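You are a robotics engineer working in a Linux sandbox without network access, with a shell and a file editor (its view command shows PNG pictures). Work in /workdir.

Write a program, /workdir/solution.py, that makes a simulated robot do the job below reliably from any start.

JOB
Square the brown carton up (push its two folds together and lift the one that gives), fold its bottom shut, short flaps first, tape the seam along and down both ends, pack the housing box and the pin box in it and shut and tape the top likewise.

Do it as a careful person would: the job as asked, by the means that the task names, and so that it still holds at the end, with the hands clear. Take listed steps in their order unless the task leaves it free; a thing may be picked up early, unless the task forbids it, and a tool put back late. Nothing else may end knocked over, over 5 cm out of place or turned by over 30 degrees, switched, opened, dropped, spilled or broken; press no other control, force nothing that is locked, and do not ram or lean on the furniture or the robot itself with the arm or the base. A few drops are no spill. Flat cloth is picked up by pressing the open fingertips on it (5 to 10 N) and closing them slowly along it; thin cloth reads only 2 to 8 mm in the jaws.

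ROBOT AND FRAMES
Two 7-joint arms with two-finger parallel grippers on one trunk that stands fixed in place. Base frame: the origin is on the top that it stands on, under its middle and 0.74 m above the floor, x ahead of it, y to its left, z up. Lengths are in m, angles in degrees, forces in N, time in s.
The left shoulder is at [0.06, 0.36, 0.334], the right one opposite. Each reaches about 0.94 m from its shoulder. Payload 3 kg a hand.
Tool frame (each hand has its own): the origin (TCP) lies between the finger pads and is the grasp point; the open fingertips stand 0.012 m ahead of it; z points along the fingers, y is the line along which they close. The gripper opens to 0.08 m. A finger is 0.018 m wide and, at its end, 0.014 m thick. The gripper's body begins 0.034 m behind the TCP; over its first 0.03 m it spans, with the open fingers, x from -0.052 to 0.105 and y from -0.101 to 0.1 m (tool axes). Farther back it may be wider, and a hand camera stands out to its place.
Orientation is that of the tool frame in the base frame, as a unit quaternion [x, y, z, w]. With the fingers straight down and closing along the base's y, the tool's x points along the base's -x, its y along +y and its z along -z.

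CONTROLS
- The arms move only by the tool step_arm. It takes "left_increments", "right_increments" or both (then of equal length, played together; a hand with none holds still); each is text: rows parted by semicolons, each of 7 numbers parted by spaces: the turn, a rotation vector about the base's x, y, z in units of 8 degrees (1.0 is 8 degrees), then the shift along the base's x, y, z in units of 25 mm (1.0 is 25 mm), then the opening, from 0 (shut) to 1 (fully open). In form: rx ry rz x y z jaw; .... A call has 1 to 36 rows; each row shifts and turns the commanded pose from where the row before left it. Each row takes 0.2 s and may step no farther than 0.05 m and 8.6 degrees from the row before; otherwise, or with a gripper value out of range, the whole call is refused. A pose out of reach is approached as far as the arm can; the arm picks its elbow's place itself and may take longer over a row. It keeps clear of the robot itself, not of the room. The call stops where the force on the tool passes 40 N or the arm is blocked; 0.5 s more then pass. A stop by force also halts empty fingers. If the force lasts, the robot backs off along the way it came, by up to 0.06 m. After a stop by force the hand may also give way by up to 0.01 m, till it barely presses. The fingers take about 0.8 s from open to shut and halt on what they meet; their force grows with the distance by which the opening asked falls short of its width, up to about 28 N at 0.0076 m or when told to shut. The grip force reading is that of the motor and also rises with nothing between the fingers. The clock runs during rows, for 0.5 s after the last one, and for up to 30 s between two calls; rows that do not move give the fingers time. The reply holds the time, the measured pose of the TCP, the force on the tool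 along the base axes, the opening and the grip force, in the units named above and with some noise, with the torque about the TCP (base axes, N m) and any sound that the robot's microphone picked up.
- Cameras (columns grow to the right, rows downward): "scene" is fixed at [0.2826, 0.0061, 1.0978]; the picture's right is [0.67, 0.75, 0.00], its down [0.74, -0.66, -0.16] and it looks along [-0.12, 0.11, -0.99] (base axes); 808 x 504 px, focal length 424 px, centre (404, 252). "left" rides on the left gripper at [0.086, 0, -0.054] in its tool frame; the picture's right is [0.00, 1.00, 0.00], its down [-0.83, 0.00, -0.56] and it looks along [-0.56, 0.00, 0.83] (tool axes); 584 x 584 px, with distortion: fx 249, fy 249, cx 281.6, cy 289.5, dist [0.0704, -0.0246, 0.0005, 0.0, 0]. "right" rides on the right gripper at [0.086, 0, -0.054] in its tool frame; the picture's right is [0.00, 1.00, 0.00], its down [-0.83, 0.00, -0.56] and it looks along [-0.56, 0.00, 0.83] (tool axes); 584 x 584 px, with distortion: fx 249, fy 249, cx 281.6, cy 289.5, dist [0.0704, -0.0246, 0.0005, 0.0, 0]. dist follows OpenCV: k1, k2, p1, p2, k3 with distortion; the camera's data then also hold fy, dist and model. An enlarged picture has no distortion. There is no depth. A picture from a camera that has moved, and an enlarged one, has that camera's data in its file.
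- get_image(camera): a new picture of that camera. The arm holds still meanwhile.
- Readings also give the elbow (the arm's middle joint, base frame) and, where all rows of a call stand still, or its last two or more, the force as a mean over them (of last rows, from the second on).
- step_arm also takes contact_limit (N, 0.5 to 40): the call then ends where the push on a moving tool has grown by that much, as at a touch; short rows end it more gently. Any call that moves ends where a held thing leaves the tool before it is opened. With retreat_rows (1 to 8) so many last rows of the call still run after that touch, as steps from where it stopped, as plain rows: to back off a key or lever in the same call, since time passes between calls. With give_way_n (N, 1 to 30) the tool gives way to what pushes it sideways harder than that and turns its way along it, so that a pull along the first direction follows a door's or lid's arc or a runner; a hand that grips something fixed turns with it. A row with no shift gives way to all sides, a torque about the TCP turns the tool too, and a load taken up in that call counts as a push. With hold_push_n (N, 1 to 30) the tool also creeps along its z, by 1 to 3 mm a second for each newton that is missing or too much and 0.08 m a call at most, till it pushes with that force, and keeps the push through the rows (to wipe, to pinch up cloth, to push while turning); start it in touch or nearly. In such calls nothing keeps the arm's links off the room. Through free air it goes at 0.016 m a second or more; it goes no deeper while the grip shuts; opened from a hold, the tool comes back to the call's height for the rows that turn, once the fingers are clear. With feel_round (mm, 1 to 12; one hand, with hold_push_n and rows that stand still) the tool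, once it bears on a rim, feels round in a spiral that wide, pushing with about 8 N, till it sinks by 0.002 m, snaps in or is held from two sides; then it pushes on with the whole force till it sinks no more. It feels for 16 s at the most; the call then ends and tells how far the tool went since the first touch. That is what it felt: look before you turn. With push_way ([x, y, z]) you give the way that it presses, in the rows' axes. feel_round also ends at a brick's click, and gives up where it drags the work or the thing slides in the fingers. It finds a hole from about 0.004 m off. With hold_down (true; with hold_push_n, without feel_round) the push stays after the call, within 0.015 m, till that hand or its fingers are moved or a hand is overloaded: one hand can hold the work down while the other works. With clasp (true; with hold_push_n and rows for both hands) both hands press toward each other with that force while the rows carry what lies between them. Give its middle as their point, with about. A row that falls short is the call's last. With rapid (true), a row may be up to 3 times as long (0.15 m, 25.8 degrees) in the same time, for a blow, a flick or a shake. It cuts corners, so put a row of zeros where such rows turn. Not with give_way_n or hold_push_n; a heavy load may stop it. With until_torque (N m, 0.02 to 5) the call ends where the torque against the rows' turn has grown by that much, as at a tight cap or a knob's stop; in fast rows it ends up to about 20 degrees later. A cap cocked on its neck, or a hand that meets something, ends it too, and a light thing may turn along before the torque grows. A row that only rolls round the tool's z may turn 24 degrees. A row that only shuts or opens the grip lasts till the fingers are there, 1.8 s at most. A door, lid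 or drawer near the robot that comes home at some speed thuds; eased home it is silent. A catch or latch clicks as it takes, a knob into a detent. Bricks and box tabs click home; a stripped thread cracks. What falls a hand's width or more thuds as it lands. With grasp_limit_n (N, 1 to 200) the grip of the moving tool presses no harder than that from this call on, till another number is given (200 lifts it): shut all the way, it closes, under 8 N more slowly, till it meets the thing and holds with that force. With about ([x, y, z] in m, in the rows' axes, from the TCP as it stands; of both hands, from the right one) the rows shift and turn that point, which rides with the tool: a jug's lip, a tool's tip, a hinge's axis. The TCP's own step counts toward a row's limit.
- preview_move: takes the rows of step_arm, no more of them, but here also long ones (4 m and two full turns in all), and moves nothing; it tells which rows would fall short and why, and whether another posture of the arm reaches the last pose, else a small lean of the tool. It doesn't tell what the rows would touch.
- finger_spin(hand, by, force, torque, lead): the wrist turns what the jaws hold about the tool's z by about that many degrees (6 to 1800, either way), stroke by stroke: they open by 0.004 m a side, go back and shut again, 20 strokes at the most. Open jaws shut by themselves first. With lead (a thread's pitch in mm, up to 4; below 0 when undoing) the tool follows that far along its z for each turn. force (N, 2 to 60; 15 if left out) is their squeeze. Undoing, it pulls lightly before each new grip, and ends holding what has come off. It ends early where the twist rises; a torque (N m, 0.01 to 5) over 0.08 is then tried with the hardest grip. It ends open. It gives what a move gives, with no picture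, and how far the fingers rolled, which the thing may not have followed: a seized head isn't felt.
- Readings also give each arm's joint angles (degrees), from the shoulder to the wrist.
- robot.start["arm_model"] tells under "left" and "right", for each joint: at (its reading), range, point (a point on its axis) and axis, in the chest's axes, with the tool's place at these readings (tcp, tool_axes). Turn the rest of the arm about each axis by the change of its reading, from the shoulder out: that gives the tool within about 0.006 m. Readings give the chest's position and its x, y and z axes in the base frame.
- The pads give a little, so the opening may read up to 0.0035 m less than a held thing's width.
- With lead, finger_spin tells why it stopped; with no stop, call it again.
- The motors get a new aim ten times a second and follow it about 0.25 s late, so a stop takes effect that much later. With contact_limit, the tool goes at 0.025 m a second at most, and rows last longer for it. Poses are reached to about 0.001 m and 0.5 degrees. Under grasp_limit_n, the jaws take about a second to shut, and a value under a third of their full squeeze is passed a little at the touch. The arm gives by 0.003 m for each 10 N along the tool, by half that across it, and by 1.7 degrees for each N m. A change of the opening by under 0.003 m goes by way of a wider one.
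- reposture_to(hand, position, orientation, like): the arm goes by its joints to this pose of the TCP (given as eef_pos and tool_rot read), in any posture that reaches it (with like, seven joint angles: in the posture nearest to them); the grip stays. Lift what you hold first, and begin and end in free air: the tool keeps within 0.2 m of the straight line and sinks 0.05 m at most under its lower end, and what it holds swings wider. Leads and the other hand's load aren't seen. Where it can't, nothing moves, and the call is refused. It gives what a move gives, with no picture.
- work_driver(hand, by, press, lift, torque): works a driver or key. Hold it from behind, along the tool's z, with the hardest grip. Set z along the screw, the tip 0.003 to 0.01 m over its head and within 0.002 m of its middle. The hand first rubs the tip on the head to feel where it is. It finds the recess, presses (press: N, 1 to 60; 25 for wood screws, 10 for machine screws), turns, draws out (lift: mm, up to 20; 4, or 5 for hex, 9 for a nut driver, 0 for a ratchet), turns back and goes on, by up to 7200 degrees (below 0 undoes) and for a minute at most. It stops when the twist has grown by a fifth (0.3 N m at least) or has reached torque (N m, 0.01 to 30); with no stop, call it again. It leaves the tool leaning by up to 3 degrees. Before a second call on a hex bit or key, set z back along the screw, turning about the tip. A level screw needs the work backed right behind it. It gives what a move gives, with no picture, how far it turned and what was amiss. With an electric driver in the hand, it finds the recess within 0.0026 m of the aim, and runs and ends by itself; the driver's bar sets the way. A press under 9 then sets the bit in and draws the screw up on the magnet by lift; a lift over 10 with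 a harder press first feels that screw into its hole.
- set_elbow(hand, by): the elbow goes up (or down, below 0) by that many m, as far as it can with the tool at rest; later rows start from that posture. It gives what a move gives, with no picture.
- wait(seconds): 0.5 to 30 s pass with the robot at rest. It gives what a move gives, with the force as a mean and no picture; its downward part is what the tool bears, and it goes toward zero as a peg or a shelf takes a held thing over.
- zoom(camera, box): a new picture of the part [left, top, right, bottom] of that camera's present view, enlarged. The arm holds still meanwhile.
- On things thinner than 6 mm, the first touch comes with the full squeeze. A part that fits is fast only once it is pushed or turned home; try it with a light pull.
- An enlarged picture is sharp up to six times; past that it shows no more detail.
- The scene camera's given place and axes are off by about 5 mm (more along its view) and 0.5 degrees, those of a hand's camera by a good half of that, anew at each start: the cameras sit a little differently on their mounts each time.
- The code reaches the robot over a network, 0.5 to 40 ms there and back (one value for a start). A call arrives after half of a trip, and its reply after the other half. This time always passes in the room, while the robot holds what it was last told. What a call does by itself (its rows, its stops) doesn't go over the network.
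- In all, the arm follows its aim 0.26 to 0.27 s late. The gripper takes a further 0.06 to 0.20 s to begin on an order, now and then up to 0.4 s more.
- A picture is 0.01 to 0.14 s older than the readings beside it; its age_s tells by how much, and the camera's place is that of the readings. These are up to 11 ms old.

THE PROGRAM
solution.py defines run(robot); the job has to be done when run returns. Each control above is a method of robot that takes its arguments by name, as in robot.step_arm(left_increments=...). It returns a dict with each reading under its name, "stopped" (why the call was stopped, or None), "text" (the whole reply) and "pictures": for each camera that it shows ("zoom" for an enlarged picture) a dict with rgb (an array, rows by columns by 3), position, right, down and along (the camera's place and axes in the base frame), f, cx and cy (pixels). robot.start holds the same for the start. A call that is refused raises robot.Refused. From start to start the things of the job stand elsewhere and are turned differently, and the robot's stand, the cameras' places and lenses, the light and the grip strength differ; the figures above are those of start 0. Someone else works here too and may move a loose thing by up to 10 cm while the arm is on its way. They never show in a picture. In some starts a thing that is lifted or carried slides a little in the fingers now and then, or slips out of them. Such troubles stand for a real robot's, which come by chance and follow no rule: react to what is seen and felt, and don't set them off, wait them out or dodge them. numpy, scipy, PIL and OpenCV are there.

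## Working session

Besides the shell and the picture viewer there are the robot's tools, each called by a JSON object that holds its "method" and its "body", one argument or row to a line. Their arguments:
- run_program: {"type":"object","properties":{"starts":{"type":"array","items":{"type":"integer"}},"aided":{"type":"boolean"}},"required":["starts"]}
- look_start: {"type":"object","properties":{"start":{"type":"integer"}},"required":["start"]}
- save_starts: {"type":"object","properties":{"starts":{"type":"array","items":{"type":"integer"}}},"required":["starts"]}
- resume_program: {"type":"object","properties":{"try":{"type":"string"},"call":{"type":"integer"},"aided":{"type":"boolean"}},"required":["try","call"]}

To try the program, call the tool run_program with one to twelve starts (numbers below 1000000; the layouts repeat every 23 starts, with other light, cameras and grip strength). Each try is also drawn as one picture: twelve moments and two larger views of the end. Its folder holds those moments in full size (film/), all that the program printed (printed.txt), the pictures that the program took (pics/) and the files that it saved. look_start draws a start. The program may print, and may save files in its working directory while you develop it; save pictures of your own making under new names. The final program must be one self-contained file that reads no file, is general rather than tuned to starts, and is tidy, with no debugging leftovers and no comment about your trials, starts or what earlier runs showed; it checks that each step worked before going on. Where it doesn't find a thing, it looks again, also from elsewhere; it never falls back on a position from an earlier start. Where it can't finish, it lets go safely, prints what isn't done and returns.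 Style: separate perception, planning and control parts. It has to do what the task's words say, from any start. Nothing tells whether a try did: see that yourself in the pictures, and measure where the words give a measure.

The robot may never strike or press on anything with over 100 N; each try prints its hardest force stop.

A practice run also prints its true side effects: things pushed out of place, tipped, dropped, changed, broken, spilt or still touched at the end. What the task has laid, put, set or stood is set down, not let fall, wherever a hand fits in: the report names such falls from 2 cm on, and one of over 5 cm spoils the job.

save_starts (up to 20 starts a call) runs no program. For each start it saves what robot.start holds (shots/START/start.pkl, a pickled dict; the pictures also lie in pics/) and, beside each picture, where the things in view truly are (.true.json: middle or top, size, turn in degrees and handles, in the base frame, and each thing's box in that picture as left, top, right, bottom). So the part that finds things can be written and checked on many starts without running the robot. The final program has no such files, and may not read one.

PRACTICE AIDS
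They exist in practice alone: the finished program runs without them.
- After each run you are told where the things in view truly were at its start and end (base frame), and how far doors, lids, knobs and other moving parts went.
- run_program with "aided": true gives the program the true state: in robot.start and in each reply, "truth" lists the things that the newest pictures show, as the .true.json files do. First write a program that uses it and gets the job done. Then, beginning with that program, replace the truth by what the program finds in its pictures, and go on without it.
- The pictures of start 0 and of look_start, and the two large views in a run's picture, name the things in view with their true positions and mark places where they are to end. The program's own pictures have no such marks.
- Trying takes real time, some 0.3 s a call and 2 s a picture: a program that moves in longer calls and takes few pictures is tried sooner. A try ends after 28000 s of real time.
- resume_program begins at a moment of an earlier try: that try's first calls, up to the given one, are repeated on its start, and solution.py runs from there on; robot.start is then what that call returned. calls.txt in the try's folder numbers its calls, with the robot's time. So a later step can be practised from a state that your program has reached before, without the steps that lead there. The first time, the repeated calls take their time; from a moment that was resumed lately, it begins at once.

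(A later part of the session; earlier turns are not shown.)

```bash
cd /workdir; wc -l src/*.py
```

```text
  252 src/a_base.py
   95 src/b_shapes.py
  305 src/c_see.py
  173 src/d_plan.py
  232 src/e_ways.py
  151 src/f_control.py
  172 src/g_bench.py
  566 src/h_job.py
 1946 total
```

```bash
cd /workdir; cat src/h_job.py
```

```text
# ======================================================================================
# The job: its steps
# ======================================================================================

WORK_X = 0.2                             # the carton is worked on here, between the arms and clear of the post
ASIDE = {"housing box": (0.25, 0.268), "pin box": (0.265, 0.367)}      # on the side away from the gun
OVERBEND = 136                           # the walls keep square once they have been this far
PINCH = 0.011                            # the jaws' aim as they crease a short flap
HOLD = 11                                # N with which the free hand holds the carton for the tape
TEAR = 0.17                              # tape that is drawn out this far parts


class Job:
    """Each step begins from what the bench knows, so it can be taken up again after a trouble."""

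    def __init__(self, robot):
        self.rig = Rig(robot)
        self.room, self.bench = self.rig.room, Bench(self.rig)
        self.gun_home = None             # where the gun belongs, while it is away from there
        self.stack = {}                  # the heights of the boxes in the carton

    @property
    def side(self):
        return self.bench.side

    @property
    def carton(self):
        return self.bench.carton

    def steps(self):
        return [("look the table over", self.survey),
                ("set the boxes aside", self.park_boxes),
                ("square the carton up", self.square_up),
                ("stand it bottom up", self.stand_up),
                ("fold the bottom's short flaps", self.fold_short_flaps),
                ("fold the bottom's long flaps", self.fold_long_flaps),
                ("tape the bottom", self.tape),
                ("turn the carton upright", self.turn_upright),
                ("pack the boxes", self.pack_boxes),
                ("fold the top's short flaps", self.fold_short_flaps),
                ("fold the top's long flaps", self.fold_long_flaps),
                ("tape the top", self.tape)]

    def do(self):
        steps = self.steps()
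        while steps and self.attempt(*steps[0]):
            del steps[0]
        with suppress(Trouble):
            self.rig.rest(LEFT, RIGHT)
        print("Not done: " + "; ".join(name for name, _ in steps) + "." if steps else "The carton is packed and taped.")

    def attempt(self, name, step):
        for _ in range(8):
            try:
                step()
                return True
            except Trouble as trouble:
                print(f"While trying to {name}: {trouble}.")
                self.let_go()
        return False

    def let_go(self):
        """Opens the hands a little and lifts them clear. The tape gun is put back first."""
        rig = self.rig
        if self.holds_gun():
            with suppress(Trouble):
                self.break_off()
        free = [-self.side] if self.holds_gun() else list(ARM_NAME)
        for arm in free:
            self.room.loads[arm] = NO_LOAD
            with suppress(Trouble):
                if rig.opening(arm) > 0.004:
                    rig.set_jaws({arm: min(max(rig.opening(arm) + 0.012, 0.06), JAW_SPAN)})
                if rig.tool(arm)[2, 3] < 0.3:
                    rig.shift(arm, Z * min(0.32 - rig.tool(arm)[2, 3], 0.18), stride=0.01, exact=False)
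        for arm in free:
            with suppress(Trouble):
                rig.rest(arm)

    def survey(self):
        self.rig.go({arm: [raised(self.rig.tool(arm), max(0.48 - self.rig.tool(arm)[2, 3], 0))] for arm in ARM_NAME},
                    stride=0.04, exact=False)
        self.rig.rest(LEFT, RIGHT)
        self.bench.survey()
        for arm in (-self.side, self.side):
            if arm not in self.rig.corrections:
                self.bench.true_camera(arm)

    def drag(self, arm, way, force=6, reach=0.02):
        """Follows a drag way with the fingertips pressed on the thing."""
        rig = self.rig
        if rig.go({arm: [way[0], raised(way[1], 0.012)]}, stride=0.01, contact_limit=10) or not rig.feel(arm, -Z * reach):
            raise Trouble("the fingertips did not find what they were to drag")
        rig.bear(arm, -Z, force)
        rig.bear(arm, -Z, force, way[1:-1], rest=1, stride=0.01, swing=2.5)
        rig.shift(arm, way[-1][:3, 3] - way[-2][:3, 3])

    # ---- the boxes

    def park_boxes(self):
        for name in sorted(BOX_SIZE, key=lambda name: -self.bench.frames[name][0, 3]):
            goal = mirrored(flat_pose(*ASIDE[name], 0), -self.side)
            if not np.allclose(self.bench.frames[name], goal):
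                self.carry_box(name, goal, 0.045)

    def pack_boxes(self):
        bench = self.bench
        for name in sorted(set(BOX_SIZE) - set(self.stack), key=lambda name: bench.sizes[name][2]):
            floor = BOARD + sum(self.stack.values())
            for _ in range(3):
                if bench.packed(name, floor):
                    break
                self.rig.rest(-self.side)
                self.carry_box(name, raised(self.carton.frame, floor), self.carton.middle + OPEN_END + 0.015, narrow=True)
            else:
                raise Trouble(f"the {name} does not lie in the carton's middle")
            self.stack[name] = bench.sizes[name][2]

    def reach_box(self, name, goal, height, narrow):
        """Brings the hand over a box and returns the way to carry it. One out of reach is dragged out first."""
        rig, bench, arm, touch = self.rig, self.bench, self.side, (name, "table") + (CARTON, *BOX_SIZE) * narrow

        def grip_ways(frame):
            return box_ways(frame, bench.sizes[name], goal, height, narrow)

        def drag_ways(frame):
            start = flat_pose(*frame[:2, 3], 0)
            out = flat_pose(WORK_X, np.clip(start[1, 3], -0.15, 0.15), 0)
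            return [drag_way(press_pose(0, 0, bench.sizes[name][2], yaw, 35, turn(Z, arm * toward) @ X), [start, out])
                    for yaw in (0, 180, 180 - arm * 90) for toward in (0, 45)]

        for _ in range(5):
            if best_score(self.room, arm, grip_ways(bench.frames[name]), touch) > 0.08:
                rig.set_jaws({arm: JAW_SPAN - 0.004})
                if way := bench.approach(arm, name, grip_ways, touch):
                    return way
            elif way := bench.approach(arm, name, drag_ways, touch):
                rig.set_jaws({arm: 0})
                self.drag(arm, way)
                bench.put(name, moved(bench.frames[name], way[-2][:3, 3] - way[1][:3, 3]))
        raise Trouble(f"the {name} is out of reach")

    def carry_box(self, name, goal, height, narrow=False):
        rig, arm = self.rig, self.side
        above, pick, lifted, over, put, away = self.reach_box(name, goal, height, narrow)
        width = self.bench.sizes[name][1]
        rig.go({arm: [above, raised(pick, 0.055)]})
        if rig.go({arm: [pick]}, stride=0.005, contact_limit=6):
            raise Trouble(f"a finger met something beside the {name}")
        rig.set_jaws({arm: 0}, rest=6)
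        if abs(rig.opening(arm) + 0.002 - width) > 0.005:
            raise Trouble(f"the fingers missed the {name}")
        try:
            self.set_down(arm, [lifted, over, raised(put, HOVER)])
        except Blocked:
            self.set_down(arm, [raised(rig.tool(arm), lifted[2, 3] - rig.tool(arm)[2, 3]), lifted, raised(pick, HOVER)])
            raise
        rig.set_jaws({arm: width + 0.01})
        self.bench.put(name, goal)
        rig.go({arm: [raised(put, 0.03), away]}, stride=0.012)

    def set_down(self, arm, way):
        """Takes what the hand holds along a way, and lowers it at the end till it stands."""
        self.rig.go({arm: way}, stride=0.015)
        if not self.rig.feel(arm, -Z * (HOVER + 0.012)):
            raise Blocked("a held thing found no ground")

    # ---- squaring up

    def square_up(self):
        if self.bench.tube is None or self.bench.find_tube() < 25:
            self.draw_flat_carton()
        if self.bench.opening < 78:
            self.raise_walls(self.bench.opening)
            self.rig.rest(self.side)
            self.bench.find_tube()
        if abs(self.bench.opening - 90) > 12:
            raise Trouble("the carton does not stay square")

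    def draw_flat_carton(self):
        side, arm, bench = self.side, -self.side, self.bench
        goal, to_tube = flat_pose(WORK_X + 0.005, side * (WIDTH / 2 - 0.055), 0), pose(-Y * side * WIDTH / 2)
        self.rig.rest(side)
        frame = bench.look_at(arm, CARTON) if bench.tube is None else bench.tube @ np.linalg.inv(to_tube)
        for tries in range(5):
            if steps_between(frame, goal, 0.008 + 0.002 * tries, 2 + tries / 2) == 1:
                return bench.put_tube(frame @ to_tube, 2)
            if steps_between(frame, goal, 0.045, 35) == 1:
                self.align_flat_carton([frame, goal])
            else:
                frames = [frame, flat_pose(WORK_X, 0.6 * frame[1, 3] + 0.4 * goal[1, 3], 0), goal]
                presses = [press_pose(x, -side * y, 3 * BOARD, yaw)
                           for x in (0, 0.05) for y in (0.05, 0.11) for yaw in range(0, 360, 90)]
                way = self.rig.begin(arm, [drag_way(press, frames) for press in presses], (CARTON, "table"))
                self.rig.set_jaws({arm: JAW_SPAN})
                self.drag(arm, way)
            bench.put(CARTON, goal)
            frame = bench.look_at(arm, CARTON)
        raise Trouble("the flat carton does not come to the middle")

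    def align_flat_carton(self, frames):
        """One hand can draw the flat carton along, but it takes two to turn it."""
        rig = self.rig
        ways = rig.begin_both({arm: align_ways(arm, self.side, frames) for arm in ARM_NAME}, (CARTON, "table"))
        rig.set_jaws(dict.fromkeys(ARM_NAME, 0))
        rig.go({arm: [raised(way[1], 0.012)] for arm, way in ways.items()}, stride=0.01, contact_limit=10)
        if not all(rig.feel(arm, -Z * 0.024, force=5) for arm in ARM_NAME):
            raise Trouble("the fingertips did not find the flat carton")
        rig.play({arm: [raised(way[1], 0.002), *way[1:]] for arm, way in ways.items()}, stride=0.006)
        rig.rest(self.side)

    def raise_walls(self, first):
        """Pushes the two folds together and lifts the one that gives, from an opening to past square."""
        rig, side = self.rig, self.side
        tube = moved(self.bench.tube, -side * slid(first))

        def ways(*stations):
            return {arm: [tube @ mirrored(hand(*station), side) for station in stations]
                    for arm, hand in ((-side, stop_pose), (side, lift_pose))}

        openings = [first] + [opening for opening in (5, 10, 20, *range(30, 70, 5), 70, 80, 93) if opening > first]
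        plan = ways((first, -0.015), *((opening, 0) for opening in openings))
        plan[side] += ways((110, 0), (OVERBEND, 0))[side]
        rig.begin_both({arm: [[raised(way[0], 0.05), *way]] for arm, way in plan.items()}, (CARTON, "table"))
        rig.set_jaws({-side: 0.06, side: 0})
        if rig.go({arm: way[:1] for arm, way in plan.items()}, stride=0.005, contact_limit=8):
            raise Trouble("a hand came down on the carton")
        squeeze, needed = 0.002, 21 if first < 25 else 2
        rig.go(ways((first, squeeze)), stride=0.004, rest=3)
        while (force := side * rig.force(side)[1]) < needed:
            if squeeze > 0.016:
                raise Trouble("the hands found no carton between them")
            step = np.clip((needed + 3 - force) / 5000, 0.0005, 0.003)
            rig.play(ways((first, squeeze), (first, squeeze + step)), rest=3)
            squeeze += step
        eased = np.diff(np.interp(openings, (5, 10, 20, 30, 40, 50), (0, 0.0005, 0.002, 0.004, 0.004, 0.002)))
        for start, end, ease in zip(openings, openings[1:], eased):
            step = np.clip((8 - force) / 2500, -0.002, 0.002) * (start >= 30) - ease
            rig.play(ways((start, squeeze), (end, squeeze + step)), stride=0.005, rest=3)
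            squeeze, force = squeeze + step, side * rig.force(side)[1]
            if end == 30 and force > 25:
                raise Trouble("the fold does not give")
        self.bench.put_tube(moved(tube, side * slid(90)), 90)
        rig.bear(side, -Z, 20, hold_down=True)
        if rig.tool(side)[2, 3] < WIDTH:
            raise Trouble("the fold slipped off the fingertips")
        rig.go({-side: [moved(rig.tool(-side), -side * Y * 0.01), moved(rig.tool(-side), -side * Y * 0.035 + Z * 0.02)]}, stride=0.005)
        rig.rest(-side)
        arc = ways(*((opening, 0) for opening in np.linspace(93, OVERBEND, 7)))[side]
        rig.bear(side, -Z, 20, arc[:3], rest=1, stride=0.005)
        rig.bear(side, -Z, 12, arc[2:], rest=45, stride=0.005)
        rig.play({side: [arc[-1], *(raised(tool, 0.008) for tool in arc[::-1]), raised(arc[0], 0.05)]}, stride=0.004)

    # ---- turning it over

    def clasp(self, stations):
        """Takes the carton between the fingertips through stations (centre, roll, lean, lean_to)."""
        rig = self.rig

        def off(arm, station):
            return raised(clasp_pose(arm, *station, gap=0.016), 0.012)

        ways = {arm: [clasp_pose(arm, *station) for station in stations] for arm in ARM_NAME}
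        rig.set_jaws(dict.fromkeys(ARM_NAME, 0))
        rig.begin_both({arm: [[off(arm, stations[0]), *way, off(arm, stations[-1])]] for arm, way in ways.items()}, (CARTON,))
        rig.go({arm: [clasp_pose(arm, *stations[0], gap=gap) for gap in (0.008, 0.002)] for arm in ARM_NAME}, stride=0.004)
        rig.go({arm: [] for arm in ARM_NAME}, rest=10, clasp=True, hold_push_n=10)
        span = [left[1, 3] - right[1, 3] for left, right in ((rig.tool(LEFT), rig.tool(RIGHT)), (ways[LEFT][0], ways[RIGHT][0]))]
        if abs(span[0] - span[1]) > 0.012:
            raise Trouble("the hands found no carton between them")
        rig.play(ways, stride=0.01, clasp=True, hold_push_n=10)
        rig.go({arm: [moved(rig.tool(arm), arm * Y * 0.008), moved(rig.tool(arm), arm * Y * 0.018 + Z * 0.012)]
                for arm in ARM_NAME}, stride=0.004)

    def stand_up(self):
        if not self.carton:
            start, air, end = raised(self.bench.tube, WIDTH / 2 + BOARD), pose((0.235, 0, 0.19)), pose((WORK_X, 0, OPEN_END))
            roll = 97 * self.side
            try:
                self.clasp([(start, 0, 26, 8), (raised(start, 0.03), 0, 26, 8)]
                           + [(air, part, 26, 8) for part in np.linspace(0, roll, 11)]
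                           + [(raised(end, 0.02), roll, 26, 8), (end, roll, 26, 8)])
            except Trouble:
                self.let_go()
                self.bench.find_tube()
                raise
            self.bench.put_carton(Carton(WORK_X, 0, 0, OPEN_END))
        self.bench.find_carton()

    def shift_carton(self, goal, slack=1):
        """Slides the standing carton to a place, with light fingertips on its long flaps. These give, so the hand turns too far."""
        rig, arm = self.rig, -self.side
        for tries in range(6):
            carton, near = self.carton, slack + tries / 3
            if steps_between(carton.frame, goal, 0.004 * near, 1.5 * near) == 1:
                return
            above = 0.045 * cos(carton.bends["+x"]) / sin(carton.bends["+x"])
            presses = [press_pose(0, 0, carton.top + above, yaw) for yaw in (0, 180)]
            frames = [carton.frame, goal @ flat_pose(0, 0, np.clip(2 * (yaw_of(goal) - carton.yaw), -5 - tries, 5 + tries)), goal]
            way = rig.begin(arm, [drag_way(press, frames) for press in presses], (CARTON,))
            rig.set_jaws({arm: JAW_SPAN})
            self.drag(arm, way, force=5, reach=0.02 + above)
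            self.bench.put_carton(replace(carton, x=goal[0, 3], y=goal[1, 3], yaw=yaw_of(goal)))
            self.bench.find_carton()
        raise Trouble("the carton does not come to its place")

    def turn_upright(self):
        below = 0.019
        if self.carton.middle > UPRIGHT_MIDDLE:
            self.bench.find_carton()
            self.shift_carton(flat_pose(WORK_X, 0, 0))
            start, air = raised(self.carton.frame, self.carton.middle - below), pose((0.235, 0, 0.18))
            end = pose((WORK_X, 0, SHUT_END + 0.0015 + below))
            self.clasp([(start, 176, 27, 9), (raised(start, 0.025), 176, 27, 9)]
                       + [(air, roll, 27, 9) for roll in np.linspace(176, -18, 21)]
                       + [(raised(end, 0.03), -18, 27, 20), (end, -18, 27, 20)])
            self.bench.put_carton(Carton(WORK_X, 0, 0, UPRIGHT_MIDDLE))
        self.bench.find_carton()

    # ---- the flaps

    def fold_short_flaps(self):
        """Each is folded by the arm from the other side, which has more room there."""
        for arm in (-self.side, self.side):
            flap = "+y" if arm == RIGHT else "-y"
            if self.carton.bends[flap] < 80:
                self.bench.find_carton([flap], arm)
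                if self.carton.bends[flap] < FOLDED:
                    self.fold_flap(arm, flap)
                self.crease_flap(arm, flap)

    def fold_long_flaps(self):
        self.fold_short_flaps()
        self.bench.find_carton(LONG_FLAPS)
        for flap in LONG_FLAPS:
            if self.carton.bends[flap] < FOLDED:
                self.fold_flap(-self.side, flap)

    def fold_flap(self, arm, flap):
        """Leads a flap down to level by its edge. It springs half way back."""
        rig, bends = self.rig, np.linspace(self.carton.bends[flap], 90, 19)
        ways = [[raised(way[0], 0.03), *way] for way in edge_ways(self.carton, flap, bends)]
        _, first, *arc = rig.begin(arm, ways, (CARTON,))
        rig.set_jaws({arm: 0})
        rig.go({arm: [raised(first, 0.006)]}, stride=0.01)
        if not rig.feel(arm, -Z * 0.013, force=2, stride=0.001):
            raise Trouble("the fingertips missed a flap's edge")
        arc = [raised(tool, rig.tool(arm)[2, 3] - first[2, 3] - 0.0008) for tool in arc]
        if rig.go({arm: arc}, stride=0.004, rest=3, contact_limit=25):
            if flap in LONG_FLAPS:
                self.bench.put_carton(replace(self.carton, bends={**self.carton.bends, **dict.fromkeys(SHORT_FLAPS, 75)}))
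            raise Trouble("a flap is in the way of another")
        rig.go({arm: [*arc[:6:-2], raised(arc[7], 0.05)]}, stride=0.008)
        self.bench.put_carton(replace(self.carton, bends={**self.carton.bends, flap: SPRUNG}))
        self.bench.find_carton([flap], arm)
        if self.carton.bends[flap] < FOLDED:
            raise Trouble("a flap did not follow the fingertips")

    def crease_flap(self, arm, flap):
        """Pinches a short flap against its wall, so that it stays down by itself."""
        rig = self.rig
        way = rig.begin(arm, [[raised(way[0], 0.04), *way] for way in crease_ways(self.carton, flap)], (CARTON,))
        rig.set_jaws({arm: CREASE_JAWS})
        if rig.go({arm: way}, stride=0.005, contact_limit=20):
            raise Trouble("a finger met the carton's rim")
        spring = rig.force(arm)[2]
        for jaws, rest in ((0.05, 3), (0.03, 3), (PINCH, 4), (PINCH, 8), (0.03, 2), (0.05, 2), (CREASE_JAWS, 2)):
            with suppress(Slipped):      # the flap glides along the finger that bends it
                rig.set_jaws({arm: jaws}, rest)
            spring = max(spring, rig.force(arm)[2])
        rig.go({arm: [way[-3], way[-5], raised(way[-5], 0.1)]}, stride=0.008)
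        if spring < 1.3:
            raise Trouble("a short flap escaped the pinch")
        self.bench.put_carton(replace(self.carton, bends={**self.carton.bends, flap: CREASED}))

    # ---- the tape

    def tape(self):
        if self.gun_home is not None:
            self.take_gun()
            self.return_gun()
        self.bench.find_carton(LONG_FLAPS)
        least = min(self.carton.bends[flap] for flap in LONG_FLAPS)
        if least > 80 and self.bench.taped():
            return
        if least < FOLDED:
            self.fold_long_flaps()
        plan = self.bring_to_tape()
        self.hold_shut(plan.holder)
        self.take_gun()
        self.run_tape(plan)
        self.return_gun()
        if not self.bench.taped():
            raise Trouble("the tape does not lie along the seam and down both ends")

    def bring_to_tape(self):
        """Slides the carton to where the arms have most room to tape it, and returns the plan for that."""
        def rating(carton):
            plan = plan_taping(self.room, self.side, carton, gun_grip())
            return plan.score if plan else -1

        def best(xs, ys, turns):
            places = [replace(self.carton, x=x, y=y * self.side, yaw=self.side - 2 + by, shear=0)
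                      for x, y, by in itertools.product(xs, ys, turns)]
            return max(((rating(place), place) for place in places), key=lambda pair: pair[0])

        score, goal = best((0.2, 0.188), (0.024, 0.04), (0,))
        if score < 0.3:
            _, goal = best((0.18, 0.172), (0.024,), (-3, 0, 3))
        for slack in (1, 0.4):
            self.shift_carton(goal.frame, slack)
            plan = plan_taping(self.room, self.side, self.carton, gun_grip())
            if plan and plan.score > 0:
                return plan
        raise Trouble("the arms have no room to tape")

    def hold_shut(self, option):
        """The free hand shuts the long flaps and keeps them so. Its fingers close as the flaps' edges near each other."""
        rig, arm = self.rig, -self.side
        _, above, *way = option.way
        rig.travel(arm, option.path[0])
        rig.set_jaws({arm: JAW_SPAN})
        rig.go({arm: [above]}, stride=0.01)
        for tool, (aside, _) in zip(way, hold_spots()):
            rig.jaws[arm] = min(2 * aside / abs(tool[:3, 1] @ self.carton.frame[:3, 0]), JAW_SPAN)
            with suppress(Slipped):
                rig.go({arm: [raised(tool, 0.002)]}, stride=0.003, rest=0, contact_limit=30)
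        rig.bear(arm, -Z, HOLD, rest=16, hold_down=True)
        if not -0.008 < rig.tool(arm)[2, 3] - way[-1][2, 3] < 0.003:
            raise Trouble("the long flaps do not shut")

    def back_up(self, way):
        """The free hand presses on the shut carton, so that the gun cannot take that along."""
        rig, arm = self.rig, -self.side
        rig.set_jaws({arm: 0.05})
        rig.go({arm: [raised(way[-1], 0.015)]}, stride=0.01)
        if not rig.feel(arm, -Z * 0.025):
            raise Trouble("the fingertips did not find the carton")
        rig.bear(arm, -Z, HOLD, rest=12, hold_down=True)

    def release(self, way):
        self.rig.go({-self.side: [raised(way[-1], 0.012), way[0]]}, stride=0.008, exact=False)
        self.rig.rest(-self.side)

    def run_tape(self, plan):
        """Rolls the gun up one end, along the seam and down the other end, and tips it to cut."""
        rig, arm = self.rig, self.side
        legs, along = tape_legs(self.carton, gun_grip()), self.carton.frame[:3, 1]

        def roll(leg, direction, force, **manner):
            rig.bear(arm, direction, force, rest=12)
            rig.bear(arm, direction, force, legs[leg], **{"rest": 1, "stride": 0.003, "swing": 2, **manner})

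        def roll_on_wall(leg, direction):
            if not rig.feel(arm, direction * 0.025, force=3):
                raise Trouble("the roller found no wall")
            roll(leg, direction, 7.5)

        @contextmanager
        def unrolling(rips):
            before = len(rig.sounds)
            yield
            if len(rig.sounds) < before + rips or "snap" in rig.sounds[before:]:
                raise Trouble("the tape does not come off the roll as it should")

        rig.travel(arm, plan.gun.path[0])
        rig.go({arm: legs["near"]}, stride=0.005)
        with unrolling(2):
            roll_on_wall("up", -along)
        with unrolling(1):
            rig.play({arm: legs["over"]}, stride=0.003)
            roll("lock", -Z, 9)
        self.bench.put_carton(self.carton.shut)
        self.release(plan.holder.way)
        with unrolling(6):
            roll("along", -Z, 9, stride=0.004)
        rig.travel(-arm, plan.backstop.path[0])
        self.back_up(plan.backstop.way)
        roll("end", -Z, 9)
        rig.play({arm: legs["round"]}, stride=0.003)
        roll_on_wall("down", along)
        roll("cut", along, 7.5, rest=6, swing=1.5)
        if self.tape_runs():
            raise Trouble("the tape was not cut")
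        rig.play({arm: legs["away"]}, stride=0.005)
        with suppress(Blocked):
            self.release(plan.backstop.way)

    def tape_runs(self):
        """Whether tape joins the gun to the carton: it rips as it comes off the roll, and snaps as it parts."""
        return self.rig.sounds[-1:] == ["rip"]

    def break_off(self):
        """Draws the gun away till its tape parts, while the free hand holds the carton, and puts it back."""
        rig, arm, carton = self.rig, self.side, self.carton
        roller = carry_points(np.linalg.inv(carton.frame) @ rig.tool(arm) @ np.linalg.inv(gun_grip()), ROLLER)
        outward = np.sign(roller[1]) * Y
        if np.all(np.abs(roller) < (WIDTH / 2, LENGTH / 2 + 0.05, carton.top + 0.04)):
            rig.shift(arm, outward * 0.012 + Z * 0.012, stride=0.004, exact=False)
        if self.tape_runs():
            with suppress(Trouble):
                if rig.tool(-arm)[2, 3] > carton.top + 0.04:
                    self.back_up(rig.begin(-arm, backstop_ways(carton) + hold_ways(carton), (CARTON,)))
                rig.bear(-arm, -Z, HOLD, hold_down=True)
            pulls = [[moved(rig.tool(arm), TEAR * pull / np.linalg.norm(pull))] for pull in (Z + X, Z, Z + outward, Z + X + outward)]
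            rig.go({arm: rig.onward(arm, pulls, (CARTON,)) or pulls[0]}, stride=0.005, exact=False)
        if rig.tool(-arm)[2, 3] < carton.top + 0.06:
            rig.shift(-arm, Z * 0.07, stride=0.006, exact=False)
        rig.rest(-arm)
        self.return_gun()

    def holds_gun(self):
        return self.gun_home is not None and GUN not in self.room.blocks and 0.012 < self.rig.opening(self.side) < 0.045

    def free_gun(self):
        """Looks at the gun, and slides it a little if it lies too near the arm's foot to be gripped."""
        rig, arm, touch = self.rig, self.side, (GUN, "table")
        for _ in range(3):
            frame = self.bench.look_at(arm, GUN)
            if best_score(self.room, arm, [gun_way(frame)], touch) > 0.12:
                return frame
            outward = frame[:2, 3] - (SHOULDER[0], -arm * SHOULDER[1])
            spots = [moved(frame, np.r_[outward / np.linalg.norm(outward) * by, 0]) for by in (0.015, 0.022, 0.029, 0.04, 0.06, 0.09)]
            spot = next((spot for spot in spots if best_score(self.room, arm, [gun_way(spot)], touch) > 0.3), None)
            if spot is None:
                break
            presses = [press_pose(*ROLL[:2], 2 * GUN_HALF_THICKNESS, yaw, lean, X) for yaw in (0, 90, 180) for lean in (15, 35)]
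            way = rig.begin(arm, [drag_way(press, [frame, spot], 0.03) for press in presses], touch)
            rig.set_jaws({arm: 0})
            self.drag(arm, way, force=8)
            self.bench.put(GUN, spot)
        raise Trouble("the tape gun is out of reach")

    def take_gun(self):
        if self.holds_gun():
            return
        rig, arm, frame = self.rig, self.side, self.free_gun()
        above, pick = rig.begin(arm, [gun_way(frame)], (GUN, "table"))
        rig.set_jaws({arm: 0.06})
        if rig.go({arm: [raised(pick, 0.005)]}, stride=0.005, contact_limit=6):
            raise Trouble("a finger met something beside the tape gun's handle")
        if not rig.feel(arm, -Z * 0.013, force=3, stride=0.001):
            raise Trouble("the hand did not come down on the tape gun's handle")
        rig.set_jaws({arm: 0}, rest=8)
        if not 0.017 < rig.opening(arm) < 0.025:
            raise Trouble("the fingers missed the tape gun's handle")
        if self.gun_home is None:
            self.gun_home = frame
        self.room.blocks.pop(GUN)
        self.room.loads[arm] = gun_load(gun_grip())
        rig.go({arm: [above]}, stride=0.01)

    def return_gun(self):
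        rig, arm = self.rig, self.side
        _, home = rig.begin(arm, [gun_way(self.gun_home)], ("table",))
        self.set_down(arm, [raised(home, HOVER)])
        rig.set_jaws({arm: 0.06}, rest=6)
        self.room.loads[arm] = NO_LOAD
        self.bench.put(GUN, self.gun_home)
        self.gun_home = None
        rig.shift(arm, Z * 0.05)
        rig.rest(arm)


def run(robot):
    Job(robot).do()
```

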